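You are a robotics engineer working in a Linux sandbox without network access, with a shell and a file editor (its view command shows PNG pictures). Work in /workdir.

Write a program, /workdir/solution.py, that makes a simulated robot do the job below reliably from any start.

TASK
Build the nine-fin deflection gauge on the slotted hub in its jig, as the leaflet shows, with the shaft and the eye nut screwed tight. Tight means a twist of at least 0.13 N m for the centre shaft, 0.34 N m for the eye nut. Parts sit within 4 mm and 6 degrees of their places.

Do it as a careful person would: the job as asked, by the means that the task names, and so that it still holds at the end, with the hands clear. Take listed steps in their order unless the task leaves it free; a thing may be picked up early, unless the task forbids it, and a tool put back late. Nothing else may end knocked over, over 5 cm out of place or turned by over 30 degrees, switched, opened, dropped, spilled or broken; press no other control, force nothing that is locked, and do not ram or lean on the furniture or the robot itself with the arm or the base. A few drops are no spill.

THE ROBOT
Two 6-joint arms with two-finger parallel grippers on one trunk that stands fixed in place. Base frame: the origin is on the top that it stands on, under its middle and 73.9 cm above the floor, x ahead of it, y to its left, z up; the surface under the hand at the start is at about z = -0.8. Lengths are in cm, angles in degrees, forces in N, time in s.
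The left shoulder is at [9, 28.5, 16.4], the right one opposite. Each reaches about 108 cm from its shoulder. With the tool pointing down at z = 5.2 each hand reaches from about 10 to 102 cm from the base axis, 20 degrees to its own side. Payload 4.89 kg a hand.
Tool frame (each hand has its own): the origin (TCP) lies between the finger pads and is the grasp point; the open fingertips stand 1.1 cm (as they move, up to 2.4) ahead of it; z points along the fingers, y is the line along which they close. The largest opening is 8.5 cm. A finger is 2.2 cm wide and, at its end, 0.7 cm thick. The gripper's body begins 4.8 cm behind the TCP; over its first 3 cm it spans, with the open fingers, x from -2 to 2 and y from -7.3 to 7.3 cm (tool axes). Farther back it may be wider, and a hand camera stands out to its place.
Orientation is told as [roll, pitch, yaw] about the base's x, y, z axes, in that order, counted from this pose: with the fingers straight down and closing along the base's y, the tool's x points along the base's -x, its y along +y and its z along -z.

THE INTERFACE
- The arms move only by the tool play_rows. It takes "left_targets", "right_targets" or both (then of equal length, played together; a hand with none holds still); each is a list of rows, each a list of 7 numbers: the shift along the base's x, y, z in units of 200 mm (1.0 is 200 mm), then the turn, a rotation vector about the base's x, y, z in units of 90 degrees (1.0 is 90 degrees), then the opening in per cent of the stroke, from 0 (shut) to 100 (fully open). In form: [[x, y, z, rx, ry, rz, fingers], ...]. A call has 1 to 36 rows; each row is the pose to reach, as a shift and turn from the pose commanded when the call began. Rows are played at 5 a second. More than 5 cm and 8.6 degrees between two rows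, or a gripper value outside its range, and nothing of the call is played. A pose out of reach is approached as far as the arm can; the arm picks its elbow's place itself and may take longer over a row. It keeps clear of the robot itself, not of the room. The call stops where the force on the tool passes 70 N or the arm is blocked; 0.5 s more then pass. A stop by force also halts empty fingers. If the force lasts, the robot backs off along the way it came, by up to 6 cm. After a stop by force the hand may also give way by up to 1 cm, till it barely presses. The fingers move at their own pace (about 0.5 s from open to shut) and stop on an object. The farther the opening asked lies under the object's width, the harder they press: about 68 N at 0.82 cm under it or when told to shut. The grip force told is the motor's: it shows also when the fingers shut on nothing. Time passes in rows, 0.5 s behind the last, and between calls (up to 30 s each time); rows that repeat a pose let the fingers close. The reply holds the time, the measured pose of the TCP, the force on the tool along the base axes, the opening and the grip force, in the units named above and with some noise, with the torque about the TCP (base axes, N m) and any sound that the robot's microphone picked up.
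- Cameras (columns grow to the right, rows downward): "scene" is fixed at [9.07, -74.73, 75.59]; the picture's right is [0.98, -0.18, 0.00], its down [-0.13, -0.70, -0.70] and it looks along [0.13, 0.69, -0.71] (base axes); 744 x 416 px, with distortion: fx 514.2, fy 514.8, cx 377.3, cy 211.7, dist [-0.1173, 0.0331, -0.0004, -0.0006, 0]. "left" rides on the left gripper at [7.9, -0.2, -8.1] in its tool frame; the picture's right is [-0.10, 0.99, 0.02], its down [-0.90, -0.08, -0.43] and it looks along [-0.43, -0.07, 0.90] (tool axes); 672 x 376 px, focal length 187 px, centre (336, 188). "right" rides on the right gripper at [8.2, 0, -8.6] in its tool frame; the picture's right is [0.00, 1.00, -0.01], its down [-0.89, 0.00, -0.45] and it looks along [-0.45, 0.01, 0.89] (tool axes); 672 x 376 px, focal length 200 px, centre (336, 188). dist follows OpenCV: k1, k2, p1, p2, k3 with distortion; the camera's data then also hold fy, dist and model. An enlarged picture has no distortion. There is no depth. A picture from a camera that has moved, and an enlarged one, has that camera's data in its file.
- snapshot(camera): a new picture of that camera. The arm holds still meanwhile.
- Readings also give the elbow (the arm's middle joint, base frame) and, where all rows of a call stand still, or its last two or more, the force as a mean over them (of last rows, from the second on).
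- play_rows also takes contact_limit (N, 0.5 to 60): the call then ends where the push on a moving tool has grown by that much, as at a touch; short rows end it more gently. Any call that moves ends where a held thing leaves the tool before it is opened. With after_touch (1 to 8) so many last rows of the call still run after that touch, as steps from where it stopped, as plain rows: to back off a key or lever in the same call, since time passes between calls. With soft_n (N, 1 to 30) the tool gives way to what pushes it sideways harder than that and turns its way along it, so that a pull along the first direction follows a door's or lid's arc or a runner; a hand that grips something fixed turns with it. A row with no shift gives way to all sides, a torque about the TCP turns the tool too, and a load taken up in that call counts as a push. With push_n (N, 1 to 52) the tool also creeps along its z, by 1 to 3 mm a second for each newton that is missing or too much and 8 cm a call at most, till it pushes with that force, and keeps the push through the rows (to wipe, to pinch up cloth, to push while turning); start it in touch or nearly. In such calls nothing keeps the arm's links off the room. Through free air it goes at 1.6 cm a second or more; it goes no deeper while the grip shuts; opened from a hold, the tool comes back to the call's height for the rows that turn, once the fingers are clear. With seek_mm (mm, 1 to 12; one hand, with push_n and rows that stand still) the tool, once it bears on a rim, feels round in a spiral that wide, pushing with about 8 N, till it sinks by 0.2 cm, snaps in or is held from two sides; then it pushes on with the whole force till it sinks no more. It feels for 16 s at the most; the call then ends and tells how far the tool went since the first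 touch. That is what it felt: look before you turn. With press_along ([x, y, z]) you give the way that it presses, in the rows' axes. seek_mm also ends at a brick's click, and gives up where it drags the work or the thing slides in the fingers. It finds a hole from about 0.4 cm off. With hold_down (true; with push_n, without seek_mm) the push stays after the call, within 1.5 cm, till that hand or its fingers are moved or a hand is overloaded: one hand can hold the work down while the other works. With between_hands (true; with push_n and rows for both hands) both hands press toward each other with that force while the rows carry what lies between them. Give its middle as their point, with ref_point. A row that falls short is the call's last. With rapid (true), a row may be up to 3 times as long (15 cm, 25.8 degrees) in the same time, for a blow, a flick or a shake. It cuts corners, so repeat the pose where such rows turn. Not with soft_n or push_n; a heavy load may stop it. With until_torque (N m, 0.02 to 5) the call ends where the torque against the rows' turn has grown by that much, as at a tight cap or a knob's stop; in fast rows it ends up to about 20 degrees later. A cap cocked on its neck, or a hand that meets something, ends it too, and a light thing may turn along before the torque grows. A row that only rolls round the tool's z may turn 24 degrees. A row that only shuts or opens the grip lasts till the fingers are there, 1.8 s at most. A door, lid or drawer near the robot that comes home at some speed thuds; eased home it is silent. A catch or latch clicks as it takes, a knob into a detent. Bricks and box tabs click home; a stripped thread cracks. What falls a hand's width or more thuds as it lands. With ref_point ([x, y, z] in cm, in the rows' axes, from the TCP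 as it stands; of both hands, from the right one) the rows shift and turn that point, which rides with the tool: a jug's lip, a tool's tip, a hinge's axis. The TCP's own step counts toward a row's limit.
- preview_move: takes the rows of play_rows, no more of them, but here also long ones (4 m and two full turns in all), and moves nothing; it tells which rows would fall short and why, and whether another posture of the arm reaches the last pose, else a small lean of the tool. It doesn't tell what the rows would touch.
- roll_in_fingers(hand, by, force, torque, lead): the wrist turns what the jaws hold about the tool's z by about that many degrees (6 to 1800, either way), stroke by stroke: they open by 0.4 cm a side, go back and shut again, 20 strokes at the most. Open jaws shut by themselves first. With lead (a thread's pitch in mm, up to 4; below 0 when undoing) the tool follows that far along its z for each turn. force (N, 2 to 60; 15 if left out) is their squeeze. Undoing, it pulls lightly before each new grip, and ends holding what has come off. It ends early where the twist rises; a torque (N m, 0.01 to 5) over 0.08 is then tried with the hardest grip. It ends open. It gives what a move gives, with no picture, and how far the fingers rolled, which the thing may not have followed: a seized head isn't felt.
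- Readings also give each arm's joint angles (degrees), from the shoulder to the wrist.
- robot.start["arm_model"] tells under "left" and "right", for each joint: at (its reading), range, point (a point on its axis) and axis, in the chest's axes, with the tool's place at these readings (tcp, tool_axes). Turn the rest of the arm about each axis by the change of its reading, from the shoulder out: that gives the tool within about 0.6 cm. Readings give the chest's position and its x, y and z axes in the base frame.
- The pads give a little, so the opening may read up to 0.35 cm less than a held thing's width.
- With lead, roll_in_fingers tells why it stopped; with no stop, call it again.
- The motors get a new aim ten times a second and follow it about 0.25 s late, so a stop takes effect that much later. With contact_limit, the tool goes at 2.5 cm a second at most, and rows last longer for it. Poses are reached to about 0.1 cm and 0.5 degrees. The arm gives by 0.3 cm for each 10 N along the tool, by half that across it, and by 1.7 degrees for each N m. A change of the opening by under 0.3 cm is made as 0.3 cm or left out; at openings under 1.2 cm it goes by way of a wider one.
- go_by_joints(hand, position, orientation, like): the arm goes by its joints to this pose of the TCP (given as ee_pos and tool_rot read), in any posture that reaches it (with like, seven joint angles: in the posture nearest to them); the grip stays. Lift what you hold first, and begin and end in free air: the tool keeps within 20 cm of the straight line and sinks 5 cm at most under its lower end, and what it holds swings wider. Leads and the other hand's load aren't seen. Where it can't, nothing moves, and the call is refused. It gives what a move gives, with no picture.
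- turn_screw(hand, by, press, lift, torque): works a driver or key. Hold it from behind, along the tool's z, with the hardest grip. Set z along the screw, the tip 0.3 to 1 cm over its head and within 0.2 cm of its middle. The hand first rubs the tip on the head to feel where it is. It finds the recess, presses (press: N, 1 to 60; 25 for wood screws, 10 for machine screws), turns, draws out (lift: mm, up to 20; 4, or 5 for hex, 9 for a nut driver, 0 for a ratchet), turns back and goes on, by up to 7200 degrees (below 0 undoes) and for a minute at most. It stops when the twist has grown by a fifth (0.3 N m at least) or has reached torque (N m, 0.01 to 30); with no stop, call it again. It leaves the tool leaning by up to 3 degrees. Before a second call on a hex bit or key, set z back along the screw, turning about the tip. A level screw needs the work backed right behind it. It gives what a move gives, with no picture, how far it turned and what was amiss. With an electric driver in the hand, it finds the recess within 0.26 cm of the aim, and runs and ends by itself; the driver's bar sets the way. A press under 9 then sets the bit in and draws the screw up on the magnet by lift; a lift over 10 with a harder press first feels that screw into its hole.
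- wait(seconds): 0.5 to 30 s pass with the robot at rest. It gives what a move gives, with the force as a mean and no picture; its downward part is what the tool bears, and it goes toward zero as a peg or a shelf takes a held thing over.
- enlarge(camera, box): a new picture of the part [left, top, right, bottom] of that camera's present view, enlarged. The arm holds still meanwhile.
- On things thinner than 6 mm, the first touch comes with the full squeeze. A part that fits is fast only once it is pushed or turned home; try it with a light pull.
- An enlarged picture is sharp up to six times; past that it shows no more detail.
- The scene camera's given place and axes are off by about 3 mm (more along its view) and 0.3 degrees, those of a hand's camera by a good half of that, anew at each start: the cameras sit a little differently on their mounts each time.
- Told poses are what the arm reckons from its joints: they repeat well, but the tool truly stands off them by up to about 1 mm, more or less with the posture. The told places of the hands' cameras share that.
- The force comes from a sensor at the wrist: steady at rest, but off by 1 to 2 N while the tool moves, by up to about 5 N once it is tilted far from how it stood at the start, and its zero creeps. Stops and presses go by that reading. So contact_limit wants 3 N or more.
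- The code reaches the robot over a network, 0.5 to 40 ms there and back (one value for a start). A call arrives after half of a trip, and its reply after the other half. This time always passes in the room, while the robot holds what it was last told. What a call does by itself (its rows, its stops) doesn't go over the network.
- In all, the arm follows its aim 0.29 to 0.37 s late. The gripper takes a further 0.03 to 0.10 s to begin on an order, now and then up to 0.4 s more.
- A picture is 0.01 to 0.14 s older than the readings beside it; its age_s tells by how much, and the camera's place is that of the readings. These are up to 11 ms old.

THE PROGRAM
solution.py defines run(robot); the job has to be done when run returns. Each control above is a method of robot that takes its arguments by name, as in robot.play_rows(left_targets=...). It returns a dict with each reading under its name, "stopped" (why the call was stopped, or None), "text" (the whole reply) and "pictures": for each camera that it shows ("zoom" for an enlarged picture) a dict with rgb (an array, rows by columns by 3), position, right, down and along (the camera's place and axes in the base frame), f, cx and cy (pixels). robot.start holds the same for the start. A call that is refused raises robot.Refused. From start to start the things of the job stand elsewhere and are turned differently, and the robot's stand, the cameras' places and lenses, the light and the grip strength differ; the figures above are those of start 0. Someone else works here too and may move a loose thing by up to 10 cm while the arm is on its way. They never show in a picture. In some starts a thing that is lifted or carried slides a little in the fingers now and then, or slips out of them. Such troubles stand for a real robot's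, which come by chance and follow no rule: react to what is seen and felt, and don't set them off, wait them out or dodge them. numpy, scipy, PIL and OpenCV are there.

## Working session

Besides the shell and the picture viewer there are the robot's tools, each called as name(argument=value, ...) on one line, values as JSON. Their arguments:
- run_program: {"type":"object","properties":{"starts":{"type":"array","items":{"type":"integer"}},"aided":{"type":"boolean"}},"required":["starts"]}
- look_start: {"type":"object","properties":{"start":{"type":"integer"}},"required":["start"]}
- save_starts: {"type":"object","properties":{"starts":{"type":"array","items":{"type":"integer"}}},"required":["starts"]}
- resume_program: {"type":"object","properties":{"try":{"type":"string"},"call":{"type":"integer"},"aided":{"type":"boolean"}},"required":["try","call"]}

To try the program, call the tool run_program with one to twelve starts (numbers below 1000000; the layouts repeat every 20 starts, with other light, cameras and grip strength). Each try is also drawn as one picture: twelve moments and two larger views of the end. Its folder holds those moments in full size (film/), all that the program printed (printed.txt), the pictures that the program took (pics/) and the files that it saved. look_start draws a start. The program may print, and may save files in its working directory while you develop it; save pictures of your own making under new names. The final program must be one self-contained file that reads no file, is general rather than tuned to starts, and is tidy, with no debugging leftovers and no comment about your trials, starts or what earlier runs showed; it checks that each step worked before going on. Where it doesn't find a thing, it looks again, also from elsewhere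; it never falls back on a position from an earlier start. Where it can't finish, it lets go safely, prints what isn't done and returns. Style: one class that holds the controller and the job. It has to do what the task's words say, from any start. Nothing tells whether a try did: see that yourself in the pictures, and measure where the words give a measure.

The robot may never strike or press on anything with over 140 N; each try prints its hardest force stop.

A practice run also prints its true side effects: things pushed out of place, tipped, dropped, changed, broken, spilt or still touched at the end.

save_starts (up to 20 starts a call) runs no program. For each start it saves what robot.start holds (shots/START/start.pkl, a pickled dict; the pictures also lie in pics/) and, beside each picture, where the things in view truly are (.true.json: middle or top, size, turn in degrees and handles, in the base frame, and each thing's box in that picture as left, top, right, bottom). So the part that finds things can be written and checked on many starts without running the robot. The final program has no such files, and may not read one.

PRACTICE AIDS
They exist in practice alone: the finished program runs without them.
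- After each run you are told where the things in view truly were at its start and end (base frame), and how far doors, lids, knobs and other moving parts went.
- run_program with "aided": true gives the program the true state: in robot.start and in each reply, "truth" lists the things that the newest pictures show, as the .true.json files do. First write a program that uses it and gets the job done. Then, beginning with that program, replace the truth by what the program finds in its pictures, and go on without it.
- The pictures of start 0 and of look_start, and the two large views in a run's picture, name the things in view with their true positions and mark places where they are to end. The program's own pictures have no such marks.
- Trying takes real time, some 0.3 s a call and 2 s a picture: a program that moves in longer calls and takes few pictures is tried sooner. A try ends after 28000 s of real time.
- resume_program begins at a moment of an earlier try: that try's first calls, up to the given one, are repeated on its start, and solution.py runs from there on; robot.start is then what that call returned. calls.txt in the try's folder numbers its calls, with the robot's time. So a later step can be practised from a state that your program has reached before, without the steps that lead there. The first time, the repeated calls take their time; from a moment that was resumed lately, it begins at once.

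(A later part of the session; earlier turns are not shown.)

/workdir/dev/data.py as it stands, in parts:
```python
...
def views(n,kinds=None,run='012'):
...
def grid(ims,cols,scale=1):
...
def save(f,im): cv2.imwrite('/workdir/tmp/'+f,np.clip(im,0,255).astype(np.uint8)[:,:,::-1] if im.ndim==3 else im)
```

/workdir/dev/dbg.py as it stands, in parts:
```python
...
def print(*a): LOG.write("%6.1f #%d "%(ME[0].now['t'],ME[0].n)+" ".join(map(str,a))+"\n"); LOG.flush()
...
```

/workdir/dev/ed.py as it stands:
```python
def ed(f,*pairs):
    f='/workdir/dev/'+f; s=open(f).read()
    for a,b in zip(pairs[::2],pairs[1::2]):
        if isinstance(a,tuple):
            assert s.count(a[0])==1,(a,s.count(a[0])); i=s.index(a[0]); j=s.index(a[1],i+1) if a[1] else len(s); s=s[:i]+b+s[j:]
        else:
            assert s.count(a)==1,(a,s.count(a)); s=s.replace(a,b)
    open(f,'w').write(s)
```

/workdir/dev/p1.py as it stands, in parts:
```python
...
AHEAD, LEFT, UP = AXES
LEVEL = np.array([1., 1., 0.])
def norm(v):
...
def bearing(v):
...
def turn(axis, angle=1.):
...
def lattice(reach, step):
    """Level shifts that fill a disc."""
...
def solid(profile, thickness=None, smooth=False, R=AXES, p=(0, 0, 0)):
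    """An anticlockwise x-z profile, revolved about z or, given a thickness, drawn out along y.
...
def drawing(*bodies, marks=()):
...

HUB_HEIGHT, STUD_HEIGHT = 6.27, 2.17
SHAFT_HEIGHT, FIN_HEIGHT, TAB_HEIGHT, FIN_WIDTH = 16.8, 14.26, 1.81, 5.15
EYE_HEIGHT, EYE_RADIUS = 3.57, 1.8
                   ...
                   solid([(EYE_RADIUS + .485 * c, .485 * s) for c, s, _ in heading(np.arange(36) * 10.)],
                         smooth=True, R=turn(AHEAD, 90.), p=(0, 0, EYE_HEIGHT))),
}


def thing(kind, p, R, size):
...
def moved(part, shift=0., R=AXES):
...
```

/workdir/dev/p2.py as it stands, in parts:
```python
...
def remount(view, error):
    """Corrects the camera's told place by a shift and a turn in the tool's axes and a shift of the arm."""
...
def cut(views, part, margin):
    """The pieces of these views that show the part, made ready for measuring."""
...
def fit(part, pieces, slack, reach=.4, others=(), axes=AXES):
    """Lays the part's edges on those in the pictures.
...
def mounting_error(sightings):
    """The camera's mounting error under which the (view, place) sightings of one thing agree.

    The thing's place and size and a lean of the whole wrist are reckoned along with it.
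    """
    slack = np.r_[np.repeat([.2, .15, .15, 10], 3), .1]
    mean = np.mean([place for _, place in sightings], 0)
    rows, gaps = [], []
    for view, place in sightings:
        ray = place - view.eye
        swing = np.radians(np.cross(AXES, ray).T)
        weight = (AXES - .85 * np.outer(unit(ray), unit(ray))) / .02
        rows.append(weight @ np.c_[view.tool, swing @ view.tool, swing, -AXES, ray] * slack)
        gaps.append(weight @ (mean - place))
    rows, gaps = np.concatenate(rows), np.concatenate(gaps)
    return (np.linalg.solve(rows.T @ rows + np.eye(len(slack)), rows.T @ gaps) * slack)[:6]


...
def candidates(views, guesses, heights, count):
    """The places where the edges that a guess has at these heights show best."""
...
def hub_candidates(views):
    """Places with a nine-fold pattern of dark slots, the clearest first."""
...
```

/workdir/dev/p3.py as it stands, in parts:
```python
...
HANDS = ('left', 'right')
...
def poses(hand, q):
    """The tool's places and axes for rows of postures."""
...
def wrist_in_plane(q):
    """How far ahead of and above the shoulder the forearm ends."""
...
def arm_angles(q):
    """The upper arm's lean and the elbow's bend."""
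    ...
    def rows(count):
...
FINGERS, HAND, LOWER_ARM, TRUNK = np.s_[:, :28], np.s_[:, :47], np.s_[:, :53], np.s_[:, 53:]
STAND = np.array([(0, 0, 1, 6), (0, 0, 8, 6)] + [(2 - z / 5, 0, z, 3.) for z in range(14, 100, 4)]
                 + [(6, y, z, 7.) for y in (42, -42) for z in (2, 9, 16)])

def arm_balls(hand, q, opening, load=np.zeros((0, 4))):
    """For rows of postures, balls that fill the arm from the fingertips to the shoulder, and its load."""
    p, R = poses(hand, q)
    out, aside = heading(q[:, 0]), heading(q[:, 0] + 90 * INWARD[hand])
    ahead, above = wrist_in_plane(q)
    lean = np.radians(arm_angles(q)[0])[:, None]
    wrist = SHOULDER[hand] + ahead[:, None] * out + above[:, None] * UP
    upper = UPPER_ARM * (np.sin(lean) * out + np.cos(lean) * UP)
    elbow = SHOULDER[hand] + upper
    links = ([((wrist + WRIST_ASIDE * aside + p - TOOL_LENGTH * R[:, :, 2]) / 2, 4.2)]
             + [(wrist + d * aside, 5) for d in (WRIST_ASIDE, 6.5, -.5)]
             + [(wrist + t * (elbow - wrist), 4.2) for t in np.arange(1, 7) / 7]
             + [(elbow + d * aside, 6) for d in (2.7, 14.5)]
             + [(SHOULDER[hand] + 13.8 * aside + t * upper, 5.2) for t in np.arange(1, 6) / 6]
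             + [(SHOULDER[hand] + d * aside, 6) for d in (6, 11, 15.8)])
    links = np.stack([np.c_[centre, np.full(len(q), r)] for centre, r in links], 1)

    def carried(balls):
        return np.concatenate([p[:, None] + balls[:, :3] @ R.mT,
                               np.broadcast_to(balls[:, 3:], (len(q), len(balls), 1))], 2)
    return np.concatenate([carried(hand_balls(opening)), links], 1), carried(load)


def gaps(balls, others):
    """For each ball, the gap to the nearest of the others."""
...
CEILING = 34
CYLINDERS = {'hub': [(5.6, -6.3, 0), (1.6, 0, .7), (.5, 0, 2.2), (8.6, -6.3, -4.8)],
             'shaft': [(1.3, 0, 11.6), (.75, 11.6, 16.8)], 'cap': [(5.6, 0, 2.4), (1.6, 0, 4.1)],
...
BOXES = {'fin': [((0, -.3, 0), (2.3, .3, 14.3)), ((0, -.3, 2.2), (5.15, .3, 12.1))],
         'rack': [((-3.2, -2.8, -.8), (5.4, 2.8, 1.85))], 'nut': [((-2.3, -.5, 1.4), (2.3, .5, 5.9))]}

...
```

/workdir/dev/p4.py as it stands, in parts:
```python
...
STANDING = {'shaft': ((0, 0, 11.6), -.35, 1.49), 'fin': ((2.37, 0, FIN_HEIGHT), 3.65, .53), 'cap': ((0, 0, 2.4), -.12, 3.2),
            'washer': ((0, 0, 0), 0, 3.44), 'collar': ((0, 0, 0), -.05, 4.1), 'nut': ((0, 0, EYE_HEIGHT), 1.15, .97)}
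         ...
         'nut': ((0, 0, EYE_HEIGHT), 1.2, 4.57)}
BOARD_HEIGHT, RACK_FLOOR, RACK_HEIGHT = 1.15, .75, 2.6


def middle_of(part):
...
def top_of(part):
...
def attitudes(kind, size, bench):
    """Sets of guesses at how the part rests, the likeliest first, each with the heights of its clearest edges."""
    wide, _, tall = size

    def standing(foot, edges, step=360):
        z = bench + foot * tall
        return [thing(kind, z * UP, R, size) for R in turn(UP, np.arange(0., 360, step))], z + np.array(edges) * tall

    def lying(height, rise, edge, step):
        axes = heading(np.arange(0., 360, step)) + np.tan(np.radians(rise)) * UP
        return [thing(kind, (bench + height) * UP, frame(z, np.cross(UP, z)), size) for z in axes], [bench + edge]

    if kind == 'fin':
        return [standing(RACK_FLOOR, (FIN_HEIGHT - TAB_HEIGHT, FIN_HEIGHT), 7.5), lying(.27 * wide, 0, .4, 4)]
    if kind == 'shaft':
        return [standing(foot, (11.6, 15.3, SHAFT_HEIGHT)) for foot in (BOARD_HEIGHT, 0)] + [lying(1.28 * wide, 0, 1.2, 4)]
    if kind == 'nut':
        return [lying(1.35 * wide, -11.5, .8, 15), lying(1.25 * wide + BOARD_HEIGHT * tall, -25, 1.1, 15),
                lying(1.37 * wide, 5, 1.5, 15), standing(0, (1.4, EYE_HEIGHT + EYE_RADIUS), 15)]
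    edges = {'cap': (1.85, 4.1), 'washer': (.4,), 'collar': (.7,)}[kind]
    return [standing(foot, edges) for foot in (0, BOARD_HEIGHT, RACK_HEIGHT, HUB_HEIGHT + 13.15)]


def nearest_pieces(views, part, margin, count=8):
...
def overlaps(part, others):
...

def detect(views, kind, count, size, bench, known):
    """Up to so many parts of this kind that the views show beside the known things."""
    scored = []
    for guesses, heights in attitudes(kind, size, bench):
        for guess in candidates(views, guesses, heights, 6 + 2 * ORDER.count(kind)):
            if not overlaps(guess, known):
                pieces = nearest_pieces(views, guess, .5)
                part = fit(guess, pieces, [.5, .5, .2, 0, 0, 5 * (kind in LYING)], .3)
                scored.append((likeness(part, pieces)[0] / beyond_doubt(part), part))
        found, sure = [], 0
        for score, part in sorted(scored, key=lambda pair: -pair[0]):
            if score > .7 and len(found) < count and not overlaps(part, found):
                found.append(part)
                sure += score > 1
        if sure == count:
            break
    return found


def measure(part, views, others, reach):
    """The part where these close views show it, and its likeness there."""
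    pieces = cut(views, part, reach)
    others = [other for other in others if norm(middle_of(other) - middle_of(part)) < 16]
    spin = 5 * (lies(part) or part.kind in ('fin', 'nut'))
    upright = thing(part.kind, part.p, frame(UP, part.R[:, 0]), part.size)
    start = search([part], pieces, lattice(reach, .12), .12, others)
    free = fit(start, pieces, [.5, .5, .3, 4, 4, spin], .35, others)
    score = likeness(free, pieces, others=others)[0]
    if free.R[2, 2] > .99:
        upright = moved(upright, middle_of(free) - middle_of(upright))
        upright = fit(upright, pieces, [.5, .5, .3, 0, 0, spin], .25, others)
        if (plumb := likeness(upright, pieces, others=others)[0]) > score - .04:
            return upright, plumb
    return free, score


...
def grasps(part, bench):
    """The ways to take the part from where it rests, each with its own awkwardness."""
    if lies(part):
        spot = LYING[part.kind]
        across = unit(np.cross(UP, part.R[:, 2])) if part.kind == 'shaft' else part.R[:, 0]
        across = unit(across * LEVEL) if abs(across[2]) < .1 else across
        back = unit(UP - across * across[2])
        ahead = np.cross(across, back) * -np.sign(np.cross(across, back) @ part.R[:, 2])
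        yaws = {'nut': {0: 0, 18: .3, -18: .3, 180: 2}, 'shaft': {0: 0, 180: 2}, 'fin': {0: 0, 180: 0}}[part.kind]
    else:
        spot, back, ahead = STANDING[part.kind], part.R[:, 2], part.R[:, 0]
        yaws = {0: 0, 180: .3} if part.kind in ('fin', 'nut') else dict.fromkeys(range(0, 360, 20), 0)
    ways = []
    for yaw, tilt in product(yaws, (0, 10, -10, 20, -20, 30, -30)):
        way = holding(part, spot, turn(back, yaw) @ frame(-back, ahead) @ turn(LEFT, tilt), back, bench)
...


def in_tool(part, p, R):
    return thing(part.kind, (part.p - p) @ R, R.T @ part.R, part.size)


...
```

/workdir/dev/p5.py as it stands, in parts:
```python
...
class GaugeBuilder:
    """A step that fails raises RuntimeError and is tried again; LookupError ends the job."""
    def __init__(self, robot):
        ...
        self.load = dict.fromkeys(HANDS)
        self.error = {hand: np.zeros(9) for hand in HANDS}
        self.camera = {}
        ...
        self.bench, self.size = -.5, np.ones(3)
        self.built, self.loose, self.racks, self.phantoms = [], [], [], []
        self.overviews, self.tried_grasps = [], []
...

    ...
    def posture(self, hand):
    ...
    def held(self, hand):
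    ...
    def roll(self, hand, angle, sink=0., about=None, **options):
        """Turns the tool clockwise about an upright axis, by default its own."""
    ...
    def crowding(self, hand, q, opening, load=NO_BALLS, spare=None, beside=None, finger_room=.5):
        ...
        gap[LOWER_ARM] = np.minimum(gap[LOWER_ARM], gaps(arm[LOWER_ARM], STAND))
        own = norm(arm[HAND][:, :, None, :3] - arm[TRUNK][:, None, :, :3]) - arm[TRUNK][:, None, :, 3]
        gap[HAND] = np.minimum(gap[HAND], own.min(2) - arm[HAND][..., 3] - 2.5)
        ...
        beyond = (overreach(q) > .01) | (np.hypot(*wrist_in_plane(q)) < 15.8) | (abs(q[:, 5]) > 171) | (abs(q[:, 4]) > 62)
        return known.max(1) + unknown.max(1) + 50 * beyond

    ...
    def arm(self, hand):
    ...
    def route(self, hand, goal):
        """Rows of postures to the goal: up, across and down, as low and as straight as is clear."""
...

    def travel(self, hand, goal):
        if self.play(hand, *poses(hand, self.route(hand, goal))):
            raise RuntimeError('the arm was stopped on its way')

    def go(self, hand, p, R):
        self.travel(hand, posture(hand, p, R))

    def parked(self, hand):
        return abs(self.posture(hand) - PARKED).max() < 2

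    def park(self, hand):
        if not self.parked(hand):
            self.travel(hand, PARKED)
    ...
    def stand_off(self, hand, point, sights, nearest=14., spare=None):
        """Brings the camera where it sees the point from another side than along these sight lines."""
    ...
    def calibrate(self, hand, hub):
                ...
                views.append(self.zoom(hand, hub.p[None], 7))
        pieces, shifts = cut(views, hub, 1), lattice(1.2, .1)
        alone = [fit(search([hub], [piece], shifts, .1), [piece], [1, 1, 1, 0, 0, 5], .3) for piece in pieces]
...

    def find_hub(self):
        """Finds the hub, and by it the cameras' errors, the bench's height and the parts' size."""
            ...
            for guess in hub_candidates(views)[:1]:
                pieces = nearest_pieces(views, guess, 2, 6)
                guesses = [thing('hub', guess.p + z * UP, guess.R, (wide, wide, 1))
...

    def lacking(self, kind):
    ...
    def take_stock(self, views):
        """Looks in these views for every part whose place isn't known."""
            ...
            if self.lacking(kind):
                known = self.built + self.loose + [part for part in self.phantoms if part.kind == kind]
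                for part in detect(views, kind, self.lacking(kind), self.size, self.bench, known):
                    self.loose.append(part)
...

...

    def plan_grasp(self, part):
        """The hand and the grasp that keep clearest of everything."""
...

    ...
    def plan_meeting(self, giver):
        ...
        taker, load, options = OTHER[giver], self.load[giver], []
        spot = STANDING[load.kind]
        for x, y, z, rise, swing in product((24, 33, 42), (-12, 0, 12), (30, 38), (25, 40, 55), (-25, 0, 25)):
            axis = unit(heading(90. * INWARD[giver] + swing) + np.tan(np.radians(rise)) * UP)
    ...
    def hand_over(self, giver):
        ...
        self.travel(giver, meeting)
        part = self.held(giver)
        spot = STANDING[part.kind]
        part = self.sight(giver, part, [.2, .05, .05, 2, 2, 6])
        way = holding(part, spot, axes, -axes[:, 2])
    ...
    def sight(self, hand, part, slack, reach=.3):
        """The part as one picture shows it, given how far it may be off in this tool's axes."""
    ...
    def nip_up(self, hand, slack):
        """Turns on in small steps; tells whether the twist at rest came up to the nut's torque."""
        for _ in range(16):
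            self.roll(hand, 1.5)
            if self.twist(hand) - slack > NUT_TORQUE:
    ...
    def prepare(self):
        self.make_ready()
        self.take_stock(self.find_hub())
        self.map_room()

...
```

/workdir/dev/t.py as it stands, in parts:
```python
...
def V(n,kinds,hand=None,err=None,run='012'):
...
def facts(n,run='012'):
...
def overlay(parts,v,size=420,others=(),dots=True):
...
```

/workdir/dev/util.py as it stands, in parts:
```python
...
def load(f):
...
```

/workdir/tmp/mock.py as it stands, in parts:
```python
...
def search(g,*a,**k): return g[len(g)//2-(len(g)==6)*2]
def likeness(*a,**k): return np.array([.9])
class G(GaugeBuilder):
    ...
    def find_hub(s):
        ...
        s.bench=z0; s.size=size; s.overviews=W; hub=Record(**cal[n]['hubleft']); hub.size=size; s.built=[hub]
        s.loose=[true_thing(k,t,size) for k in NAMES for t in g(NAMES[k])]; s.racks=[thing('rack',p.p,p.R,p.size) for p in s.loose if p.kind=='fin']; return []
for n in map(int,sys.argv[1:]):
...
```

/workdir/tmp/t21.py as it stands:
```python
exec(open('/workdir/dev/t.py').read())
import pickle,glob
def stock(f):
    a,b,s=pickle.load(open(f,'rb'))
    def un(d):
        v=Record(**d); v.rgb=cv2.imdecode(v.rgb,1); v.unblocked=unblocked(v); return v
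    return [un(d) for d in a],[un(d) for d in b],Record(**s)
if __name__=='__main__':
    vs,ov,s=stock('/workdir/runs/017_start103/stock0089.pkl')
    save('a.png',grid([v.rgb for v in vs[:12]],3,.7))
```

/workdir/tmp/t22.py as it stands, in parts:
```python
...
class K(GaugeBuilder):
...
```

View /workdir/tmp/a.png

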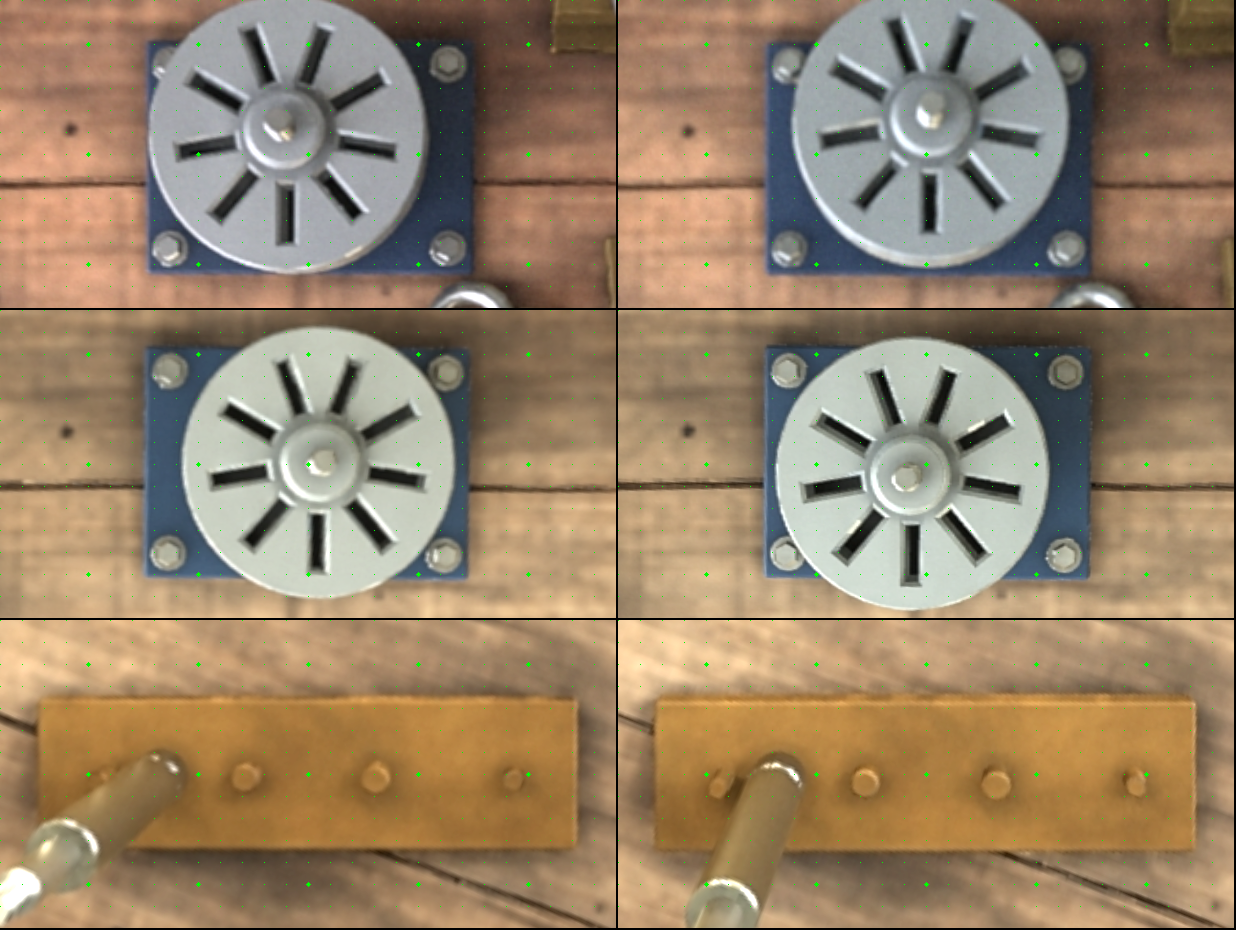

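```bash
cd /workdir && ls runs/018_start103/pics | wc -l; ls runs/018_start103/pics | head -100 | tail -30 | tr '\n' ' '; ls runs/018_start100/pics | wc -l; cat > tmp/t26.py <<'E'
__name__='x'; exec(open('/workdir/tmp/t21.py').read())
for d in sorted(glob.glob('/workdir/runs/018_*')):
    vs,ov,s=stock(sorted(glob.glob(d+'/stock*'))[0])
    for v in vs: remount(v,np.zeros(9))
    guess=hub_candidates(vs)[0]; pieces = nearest_pieces(vs, guess, 2, 6)
    guesses = [thing('hub', guess.p + z * UP, guess.R, (wide, wide, 1)) for z in np.arange(-1.5, 1.6, .5) for wide in (.86, .92, .98, 1.04)]
    hub = fit(search(guesses, pieces, lattice(1.4, .2), .2), pieces, [1, 1, 1, 0, 0, 5, .05])
    print(d[-3:],guess.p,hub.p,hub.size[0].round(3),'%.2f'%likeness(hub,pieces)[0],len({tuple(p.eye.round()) for p in pieces}),'| final',s.built[0].p,s.size)
print({q['tag'][0] for q in views(103)})
E
OMP_NUM_THREADS=1 python tmp/t26.py
```

```text
556
052_zoom.json 052_zoom.png 055_right.json 055_right.png 056_zoom.json 056_zoom.png 057_zoom.json 057_zoom.png 058_zoom.json 058_zoom.png 060_right.json 060_right.png 061_zoom.json 061_zoom.png 062_zoom.json 062_zoom.png 063_zoom.json 063_zoom.png 066_right.json 066_right.png 067_zoom.json 067_zoom.png 068_zoom.json 068_zoom.png 071_zoom.json 071_zoom.png 073_zoom.json 073_zoom.png 076_zoom.json 076_zoom.png 256
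100 [25.375 15.5    5.77 ] [25.596 15.807  5.386] 0.901 0.67 4 | final [25.502 15.701  5.368] [0.897 0.897 0.976]
102 [29.625 10.25   5.77 ] [29.631  9.88   4.457] 0.988 0.65 3 | final [29.504  9.799  5.546] [0.959 0.959 0.992]
103 [40.375 -2.5    5.77 ] [39.9   -3.283  8.752] 0.952 0.74 3 | final [40.566 -2.987  7.903] [0.949 0.949 1.255]
105 [28.25 -7.25  5.77] [28.285 -7.201  5.87 ] 0.898 0.69 4 | final [28.519 -7.163  5.746] [0.895 0.895 0.944]
107 [30.25  -4.875  5.77 ] [30.221 -4.406  6.62 ] 0.974 0.69 3 | final [30.214 -4.406  6.545] [0.972 0.972 1.128]
108 [32.625  9.375  5.77 ] [32.593  9.338  5.954] 0.905 0.71 3 | final [32.518  9.314  5.488] [0.91  0.91  0.984]
109 [26.125  7.     5.77 ] [25.955  6.515  5.005] 0.893 0.80 3 | final [26.141  6.658  5.081] [0.888 0.888 0.952]
112 [29.5  -6.5   5.77] [29.74  -6.252  5.392] 0.894 0.70 3 | final [29.845 -6.34   5.356] [0.893 0.893 0.904]
114 [33.875  8.375  5.77 ] [34.323  8.498  5.045] 0.899 0.65 3 | final [34.107  8.206  5.501] [0.887 0.887 0.944]
115 [31.125 -3.     5.77 ] [31.203 -2.743  4.964] 0.892 0.69 3 | final [31.119 -2.9    4.968] [0.889 0.889 0.888]
{'centre shaft', 'wide2', 'red collar', 'survey', 'eye nut', 'finhigh', 'held', 'wide', 'nose cap', 'finlow', 'calib', 'brass washer'}
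```

```bash
cd /workdir && cat > tmp/e.py <<'E'
exec(open('dev/ed.py').read())
ed('p2.py',
'''    """The camera's mounting error under which the (view, place) sightings of one thing agree.

    The thing's place and size and a lean of the whole wrist are reckoned along with it.
    """''','''    """The camera's mounting error under which the (view, place) sightings of one thing agree.

    The thing's true place and its size against the assumed one are given along with it.
    """''',
"    return (np.linalg.solve(rows.T @ rows + np.eye(len(slack)), rows.T @ gaps) * slack)[:6]\n",
'''    solved = np.linalg.solve(rows.T @ rows + np.eye(len(slack)), rows.T @ gaps) * slack
    return solved[:6], mean + solved[9:12], 1 + solved[12]


def calibration(views, hub, error):
    """The camera's error and the hub, bettered until these all-round views of the hub agree."""
    for reach, rises in ((1.5, (-2, -1, 0, 1, 2)), (.3, (0,))):
        pieces, guesses = cut(views, hub, reach), [moved(hub, z * UP) for z in rises]
        alone = [fit(search(guesses, [piece], lattice(reach, .15), .15), [piece], [1, 1, 1, 0, 0, 5], .3) for piece in pieces]
        sightings = [(piece, seen.p) for piece, seen in zip(pieces, alone) if likeness(seen, [piece])[0] > .5]
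        if len(sightings) < 5:
            raise RuntimeError("that isn't the hub")
        step, place, scale = mounting_error(sightings)
        error, hub = error + np.r_[step, 0, 0, 0], thing('hub', place, hub.R, hub.size * (scale, scale, 1))
        for view in pieces + views:
            remount(view, error)
    return error, fit(hub, pieces[:4], [1, 1, 1, 0, 0, 5, .05])
''')
ed('p5.py',("        pieces, shifts = cut(views, hub, 1)","    def find_hub"),'''        self.error[hand], hub = calibration(views, hub, self.error[hand])
        return hub, views

''',
("                pieces = nearest_pieces(views, guess, 2, 6)","                try:"),'''                guesses = [thing('hub', guess.p, guess.R, (wide, wide, 1)) for wide in np.arange(.8, 1.12, .03)]
                hub = search(guesses, nearest_pieces(views, guess, 2, 1), lattice(1.4, .2), .2)
''')
E
python tmp/e.py; cat > tmp/t27.py <<'E'
exec(open('/workdir/dev/t.py').read())
rng=np.random.default_rng(0)
for n in (100,103,104,107,109):
    g,size,z0=facts(n); t=g('slotted hub')[0]; p=np.r_[t['centre'][:2],z0+HUB_HEIGHT*size[2]]
    for hand in HANDS:
      for dz,ds in((0,0),(2.5,-.05),(-2.5,.06)):
        vs=V(n,['calib'],hand); t0=time.time()
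        try: e,h=calibration(vs,thing('hub',p+(.5,-.4,dz),turn(UP,t['yaw']-90+2.),(size[0]+ds,size[0]+ds,1)),np.zeros(9))
        except RuntimeError as x: print(n,hand,dz,x); continue
        print(n,hand,len(vs),dz,h.p-p,'%.3f'%(h.size[0]-size[0]),e[:6].round(2),'%.1fs'%(time.time()-t0))
E
OMP_NUM_THREADS=1 python tmp/t27.py
```

```text
100 left 8 0 [ 0.011 -0.007  0.127] 0.001 [ 0.03 -0.18 -0.04 -0.04  0.07  0.01] 1.9s
100 left 8 2.5 [ 0.011 -0.007  0.128] 0.002 [ 0.03 -0.18 -0.05 -0.04  0.07  0.01] 1.9s
100 left 8 -2.5 [ 0.011 -0.006  0.127] 0.001 [ 0.03 -0.18 -0.05 -0.04  0.07  0.01] 1.8s
100 right 8 0 [-0.025 -0.001  0.124] 0.000 [-0.03 -0.02 -0.07 -0.02 -0.08 -0.01] 1.8s
100 right 8 2.5 [-0.025 -0.001  0.124] 0.000 [-0.02 -0.02 -0.07 -0.02 -0.08 -0.01] 1.8s
100 right 8 -2.5 [-0.025 -0.001  0.124] 0.000 [-0.03 -0.02 -0.07 -0.02 -0.08 -0.01] 1.7s
103 left 8 0 [ 0.02  -0.191 -0.109] 0.002 [ 0.03  0.08  0.01 -0.05  0.11 -0.01] 1.8s
103 left 8 2.5 [ 0.02  -0.191 -0.109] 0.002 [ 0.03  0.08  0.01 -0.04  0.11 -0.01] 1.9s
103 left 8 -2.5 [ 0.02  -0.191 -0.109] 0.002 [ 0.03  0.08  0.01 -0.04  0.11 -0.01] 1.8s
103 right 8 0 [-0.026 -0.02   0.116] 0.006 [-0.33 -0.13  0.12 -0.06  0.03  0.01] 1.8s
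103 right 8 2.5 [-0.026 -0.02   0.116] 0.006 [-0.33 -0.13  0.12 -0.06  0.03  0.01] 1.8s
103 right 8 -2.5 [-0.026 -0.02   0.117] 0.006 [-0.33 -0.13  0.12 -0.05  0.03  0.01] 1.7s
104 left 8 0 [0.014 0.045 0.014] 0.004 [-0.08  0.02 -0.19  0.09  0.17  0.  ] 1.9s
104 left 8 2.5 [0.014 0.045 0.014] 0.004 [-0.08  0.02 -0.19  0.09  0.17  0.  ] 1.9s
104 left 8 -2.5 [0.014 0.045 0.013] 0.003 [-0.08  0.02 -0.19  0.09  0.17  0.  ] 1.8s
104 right 8 0 [0.065 0.072 0.046] 0.007 [-0.18 -0.27  0.23 -0.06 -0.19  0.02] 1.8s
104 right 8 2.5 [0.065 0.072 0.045] 0.007 [-0.18 -0.27  0.23 -0.06 -0.19  0.02] 1.8s
104 right 8 -2.5 [0.065 0.072 0.046] 0.007 [-0.19 -0.27  0.23 -0.06 -0.18  0.02] 1.7s
107 left 8 0 [0.056 0.008 0.131] 0.004 [-0.15  0.12 -0.04  0.08  0.   -0.01] 1.8s
107 left 8 2.5 [0.056 0.008 0.131] 0.004 [-0.15  0.12 -0.04  0.08  0.   -0.01] 1.8s
107 left 8 -2.5 [0.056 0.008 0.132] 0.005 [-0.15  0.12 -0.04  0.08  0.   -0.01] 1.8s
107 right 8 0 [-0.026 -0.036  0.129] 0.001 [ 0.01 -0.08 -0.04 -0.1   0.1   0.02] 1.7s
107 right 8 2.5 [-0.026 -0.036  0.129] 0.001 [ 0.01 -0.09 -0.04 -0.1   0.1   0.02] 1.8s
107 right 8 -2.5 [-0.026 -0.036  0.128] 0.001 [ 0.01 -0.08 -0.04 -0.1   0.1   0.02] 1.7s
109 left 8 0 [-0.046  0.04   0.18 ] 0.001 [-0.12  0.09 -0.17  0.03 -0.09 -0.01] 1.8s
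109 left 8 2.5 [-0.046  0.04   0.18 ] 0.001 [-0.12  0.09 -0.17  0.03 -0.09 -0.01] 1.8s
109 left 8 -2.5 [-0.046  0.04   0.18 ] 0.001 [-0.12  0.09 -0.17  0.03 -0.09 -0.01] 1.8s
109 right 8 0 [-0.072  0.052  0.08 ] 0.001 [-0.01  0.17 -0.04  0.01 -0.11 -0.01] 1.8s
109 right 8 2.5 [-0.072  0.052  0.08 ] 0.001 [-0.01  0.17 -0.04  0.01 -0.11 -0.01] 1.7s
109 right 8 -2.5 [-0.072  0.052  0.08 ] 0.001 [-0.01  0.17 -0.04  0.01 -0.11 -0.01] 1.8s
```

```bash
cd /workdir && sed -i 's/nearest_pieces(views, guess, 2, 1)/nearest_pieces(views, guess, 2, 3)/' dev/p5.py && cat > tmp/t23.py <<'E'
__name__='x'; exec(open('/workdir/tmp/t22.py').read())
k=K('018_start105',300); k.P['right']=tuple(x[0] for x in poses('right',np.array([[40,40,33,0,0,0.]])))
part=[p for p in k.loose if p.kind=='fin'][0]; way=k.plan_grasp(part); hand='right'; point=middle_of(part)*LEVEL+top_of(part)*UP
old=K.play
def play(s,h,p,R,**o):
    q=posture(h,p,R); arm=arm_balls(h,q,8.5)[0]; own=(norm(arm[HAND][:,:,None,:3]-arm[TRUNK][:,None,:,:3])-arm[TRUNK][:,None,:,3]).min(2)-arm[HAND][...,3]
    for i in range(0,len(q),2): print(i,q[i].round(),'span %.1f own %.1f (%d) stand %.1f trunk-stand %.1f'%(np.hypot(*wrist_in_plane(q))[i],own[i].min(),own[i].argmin(),gaps(arm[LOWER_ARM],STAND)[i].min(),gaps(arm[TRUNK],STAND[:-6])[i].min()),arm_angles(q)[:,i].round())
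    old(s,h,p,R)
K.play=play
k.stand_off(hand,point,[way.R@(k.camera[hand].eye-8*UP)],spare=part)
E
OMP_NUM_THREADS=1 python tmp/t23.py; grep -m3 -n "robot's body" runs/018_start105/printed.txt runs/018_start105/calls.txt | head
```

```text
0 [40. 40. 33.  0.  0.  0.] span 50.6 own 28.0 (44) stand 23.7 trunk-stand 19.3 [-12. 104.]
2 [31. 37. 33.  0.  0. -7.] span 48.8 own 27.4 (44) stand 27.2 trunk-stand 17.8 [-16. 107.]
4 [ 23.  35.  32.   0.   0. -13.] span 47.0 own 26.3 (40) stand 29.2 trunk-stand 16.7 [-20. 110.]
6 [ 14.  32.  32.   0.   0. -20.] span 45.2 own 25.0 (40) stand 27.4 trunk-stand 16.0 [-24. 113.]
8 [  5.  30.  31.   0.   0. -26.] span 43.6 own 23.7 (40) stand 24.6 trunk-stand 15.9 [-27. 116.]
10 [ -3.  27.  31.   0.   0. -33.] span 42.0 own 21.1 (7) stand 22.0 trunk-stand 16.4 [-31. 118.]
12 [-12.  24.  30.   0.   0. -39.] span 40.6 own 18.3 (7) stand 19.6 trunk-stand 14.7 [-35. 121.]
14 [-21.  22.  30.   0.   0. -46.] span 39.3 own 15.6 (7) stand 17.3 trunk-stand 10.9 [-39. 123.]
16 [-29.  19.  29.   0.   0. -53.] span 38.2 own 13.0 (7) stand 15.2 trunk-stand 6.9 [-44. 124.]
18 [-38.  17.  29.   0.   0. -59.] span 37.1 own 10.6 (7) stand 13.2 trunk-stand 2.5 [-48. 126.]
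20 [-47.  14.  28.   0.   0. -66.] span 36.3 own 8.4 (7) stand 11.4 trunk-stand -1.5 [-53. 127.]
22 [-51.  13.  28.   0.   0. -69.] span 35.9 own 7.4 (7) stand 10.7 trunk-stand -2.7 [-55. 128.]
    right rows 24 top 33 gap 23.4 [21, 54, 58] crowd 0.00 end [-51.  13.  28.   0.   0. -69.]
```

```bash
cd /workdir && sed -i 's/self\.racks/self.fixtures/g' dev/p5.py && sed -i "s/'racks'/'fixtures'/" dev/dbg.py && sed -i 's/s\.racks=/s.fixtures=/' tmp/mock.py && cat > tmp/e.py <<'E'
exec(open('dev/ed.py').read())
ed('p1.py',"HUB_HEIGHT, STUD_HEIGHT = 6.27, 2.17\n",'''def plate(length, width, height, posts):
    """A slab with round posts on it, each given by its place, its radius and its top."""
    return drawing(solid([(-length / 2, 0), (length / 2, 0), (length / 2, height), (-length / 2, height)], thickness=width),
                   *[solid([(0, height), (r, height), (r, top), (0, top)], p=(x, y, 0)) for x, y, r, top in posts])


HUB_HEIGHT, STUD_HEIGHT = 6.27, 2.17
BOARD_HEIGHT, RACK_FLOOR, RACK_HEIGHT = 1.15, .75, 2.6
''',
"p=(0, 0, EYE_HEIGHT))),\n","""p=(0, 0, EYE_HEIGHT))),
    'jig': plate(10.4, 14.8, .97, [(x, y, .75, 1.1) for x in (-4.2, 4.2) for y in (-6.3, 6.3)]),
    'board': plate(24.6, 6.85, BOARD_HEIGHT, [(side * x, 0, r, 2.1) for side in (1, -1) for x, r in ((2.95, .6), (9.2, .4))]),
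""")
ed('p4.py',"BOARD_HEIGHT, RACK_FLOOR, RACK_HEIGHT = 1.15, .75, 2.6\n","",
"lying(1.37 * wide, 5, 1.5, 15), standing(0, (1.4, EYE_HEIGHT + EYE_RADIUS), 15)]",
"lying(1.37 * wide, 5, 1.5, 15)] + [standing(foot, (1.4, EYE_HEIGHT + EYE_RADIUS), 15) for foot in (0, BOARD_HEIGHT)]",
"def measure(",'''def find_fixtures(views, hub, bench):
    """The jig's foot, and the parts board if the views show it."""
    guesses = [thing('jig', hub.p * LEVEL + bench * UP, R @ hub.R, hub.size) for R in turn(UP, np.arange(9) * 40.)]
    jig = search(guesses, nearest_pieces(views, guesses[0], 3), lattice(.2, .2), .3, [hub])
    guesses, boards = [thing('board', bench * UP, R, hub.size) for R in turn(UP, np.arange(0., 180, 2))], []
    for guess in candidates(views, guesses, [bench + BOARD_HEIGHT * hub.size[2]], 12):
        pieces = nearest_pieces(views, guess, 3)
        board = fit(search([guess], pieces, np.outer(np.arange(-3, 3, .15), guess.R[:, 0]), .15), pieces, [.5, .5, 0, 0, 0, 2])
        boards.append((likeness(board, pieces)[0], board))
    score, board = max(boards, key=lambda pair: pair[0])
    return [jig, board] if score > .4 else [jig]


def measure(''',
"{0: 0, 18: .3, -18: .3, 180: 2}, 'shaft'","{0: 0, 15: .2, -15: .2, 30: .7, -30: .7, 180: 2, 152: 2.7, -152: 2.7},\n                'shaft'",
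"range(0, 360, 20)","range(0, 360, 10)",
"def detect(views, kind, count, size, bench, known):","def detect(views, kind, count, size, bench, known, phantoms):",
"if score > .7 and len(found)","if score > (1.1 if overlaps(part, phantoms) else .7) and len(found)")
ed('p3.py',("STAND = np.array","def arm_balls"),'''MAST = np.array([(0, 0, 1, 6), (0, 0, 8, 6)] + [(2 - z / 5, 0, z, 3.) for z in range(14, 100, 4)])
STAND = np.r_[MAST, [(6, y, z, 7.) for y in (42, -42) for z in (2, 9, 16)]]


''',
", (8.6, -6.3, -4.8)]","]",
"(2.3, .5, 5.9))]}","""(2.3, .5, 5.9))],
         'board': [((-12.3, -3.43, 0), (12.3, 3.43, BOARD_HEIGHT)), ((-9.6, -.6, 0), (9.6, .6, 2.55))],
         'jig': [((-5.2, -7.4, 0), (5.2, 7.4, 1.5))]}""")
ed('p5.py',
"        own = norm(arm[HAND]","        gap[:, :arm.shape[1]] = np.minimum(gap[:, :arm.shape[1]], gaps(arm, MAST) - 1)\n        own = norm(arm[HAND]",
"        return known.max(1) + unknown.max(1) + 50 * beyond","        snagged = sum(2 * np.exp(-norm((q - snag) / (12, 6, 6, 20, 20, 60)) ** 2) for snag in self.snags[hand])\n        return known.max(1) + unknown.max(1) + snagged + 50 * beyond",
"        self.error = {","        self.snags = {hand: [] for hand in HANDS}\n        self.error = {",
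("    def travel(self","    def go(self"),'''    def travel(self, hand, goal):
        """Goes to a posture; where the arm is held up, the spot is shunned from then on."""
        q = self.route(hand, goal)
        try:
            if self.play(hand, *poses(hand, q)):
                raise RuntimeError('the arm was stopped on its way')
        except (RuntimeError, self.robot.Refused):
            if self.missed_at is None:
                self.snags[hand].append(q[min(norm(q - self.posture(hand)).argmin() + 1, len(q) - 1)])
            raise

''',
"""                known = self.built + self.loose + [part for part in self.phantoms if part.kind == kind]
                for part in detect(views, kind, self.lacking(kind), self.size, self.bench, known):""",
"""                phantoms = [part for part in self.phantoms if part.kind == kind]
                for part in detect(views, kind, self.lacking(kind), self.size, self.bench, self.built + self.loose, phantoms):""",
"""        self.take_stock(self.find_hub())
""","""        views = self.find_hub()
        self.fixtures = find_fixtures(views, self.built[0], self.bench)
        self.take_stock(views)
""",
"""        part = self.held(giver)
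        spot = STANDING[part.kind]
        part = self.sight(giver, part,""","""        spot = free_spot(self.load[giver])
        part = self.sight(giver, self.held(giver),""",
"        spot = STANDING[load.kind]\n","        spot = free_spot(load)\n",
"for _ in range(16):\n            self.roll(hand, 1.5)","for _ in range(24):\n            self.roll(hand, 1.5)")
ed('p4.py',"def in_tool",'''def free_spot(load):
    """Where a second hand takes a part that is held lying: by its top, away from the nearer finger."""
    point, depth, width = STANDING[load.kind]
    return point + .7 * load.R[0, 0] * np.sign(load.R[0, 2]) * AHEAD * (load.kind == 'nut'), depth, width


def in_tool''')
ed('dbg.py',"    def plan_grasp","    def prepare(s): GaugeBuilder.prepare(s); print('  fixtures',[(f.kind,f.p.round(1).tolist(),round(bearing(f.R[:,0]))) for f in s.fixtures if f.kind!='rack'])\n    def plan_grasp")
E
python tmp/e.py; cat > tmp/t28.py <<'E'
__name__='x'; exec(open('/workdir/tmp/t21.py').read()); exec(open('/workdir/tmp/t22.py').read().split('\n',1)[1])
ims=[]
_l=likeness; LL=[]
def likeness(p,pc,*a,**k):
    r=_l(p,pc,*a,**k)
    if not a and p.kind=='board': LL.append((round(float(r[0]),2),p.p.round().tolist()[:2]))
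    return r
for d in sorted(glob.glob('/workdir/runs/018_*'))+['/workdir/runs/017_start%d'%n for n in(103,104,106)]:
    if d.endswith('018_start103'): continue
    vs,ov,s=stock(sorted(glob.glob(d+'/stock*'))[0]); t0=time.time(); LL.clear(); F=find_fixtures(vs,s.built[0],s.bench)
    print(d[-3:],'%.1fs'%(time.time()-t0),[(f.kind,f.p.round(1).tolist(),round(bearing(f.R[:,0]))) for f in F],sorted(LL)[::-1][:4])
    ims+=[overlay([f],nearest_pieces(vs,f,.5)[0],230) for f in F]
    pickle.dump(F,open(d+'/fix.pkl','wb'))
save('a.png',grid(ims,6))
E
OMP_NUM_THREADS=1 python tmp/t28.py
```

```text
100 11.5s [('jig', [25.5, 15.7, -0.8], -170), ('board', [30.6, 38.9, -0.8], 48)] [(0.62, [31.0, 39.0]), (0.36, [62.0, 55.0]), (0.32, [7.0, -21.0]), (0.29, [62.0, 51.0])]
102 10.8s [('jig', [29.5, 9.8, -0.7], -171), ('board', [26.0, -16.7, -0.7], 93)] [(0.46, [26.0, -17.0]), (0.36, [20.0, 41.0]), (0.36, [19.0, 47.0]), (0.34, [58.0, -3.0])]
105 11.1s [('jig', [28.5, -7.2, -0.2], -177), ('board', [45.7, 7.6, -0.2], 112)] [(0.65, [46.0, 8.0]), (0.37, [28.0, 43.0]), (0.36, [69.0, 40.0]), (0.33, [69.0, 45.0])]
107 10.8s [('jig', [30.2, -4.4, -0.5], -166), ('board', [31.7, -24.9, -0.5], 112)] [(0.52, [32.0, -25.0]), (0.52, [32.0, -25.0]), (0.36, [5.0, -16.0]), (0.35, [64.0, 49.0])]
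108 12.4s [('jig', [32.5, 9.3, -0.7], -166), ('board', [21.5, 30.7, -0.7], 87)] [(0.63, [22.0, 31.0]), (0.49, [22.0, 30.0]), (0.42, [41.0, -17.0]), (0.31, [33.0, -9.0])]
109 11.4s [('jig', [26.1, 6.7, -0.9], -168), ('board', [13.0, -43.2, -0.9], 90)] [(0.59, [13.0, -43.0]), (0.58, [11.0, -19.0]), (0.54, [13.0, 43.0]), (0.42, [59.0, 56.0])]
112 12.7s [('jig', [29.8, -6.3, -0.3], 177), ('board', [11.3, -20.8, -0.3], 53)] [(0.51, [11.0, -21.0]), (0.36, [74.0, 44.0]), (0.36, [74.0, 41.0]), (0.33, [34.0, 44.0])]
114 11.8s [('jig', [34.1, 8.2, -0.4], -172), ('board', [22.0, -13.3, -0.4], 66)] [(0.6, [22.0, -13.0]), (0.56, [13.0, 43.0]), (0.46, [38.0, -9.0]), (0.33, [64.0, -38.0])]
115 12.2s [('jig', [31.1, -2.9, -0.6], 174), ('board', [18.1, -30.2, -0.6], 87)] [(0.61, [18.0, -30.0]), (0.43, [24.0, -31.0]), (0.4, [35.0, 14.0]), (0.4, [25.0, -20.0])]
103 10.4s [('jig', [40.5, -3.0, -0.1], -176), ('board', [36.4, -29.7, -0.1], 99)] [(0.59, [36.0, -30.0]), (0.44, [41.0, 17.0]), (0.41, [37.0, -36.0]), (0.4, [37.0, -36.0])]
104 11.0s [('jig', [39.5, -2.5, -0.1], 172), ('board', [27.5, -33.0, -0.1], 96)] [(0.61, [28.0, -33.0]), (0.38, [44.0, 17.0]), (0.35, [17.0, 37.0]), (0.32, [18.0, 44.0])]
106 11.8s [('jig', [34.1, 5.5, -0.9], 170), ('board', [25.5, -12.9, -0.9], 108)] [(0.61, [25.0, -13.0]), (0.59, [13.0, 43.0]), (0.44, [26.0, -14.0]), (0.43, [16.0, 43.0])]
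```

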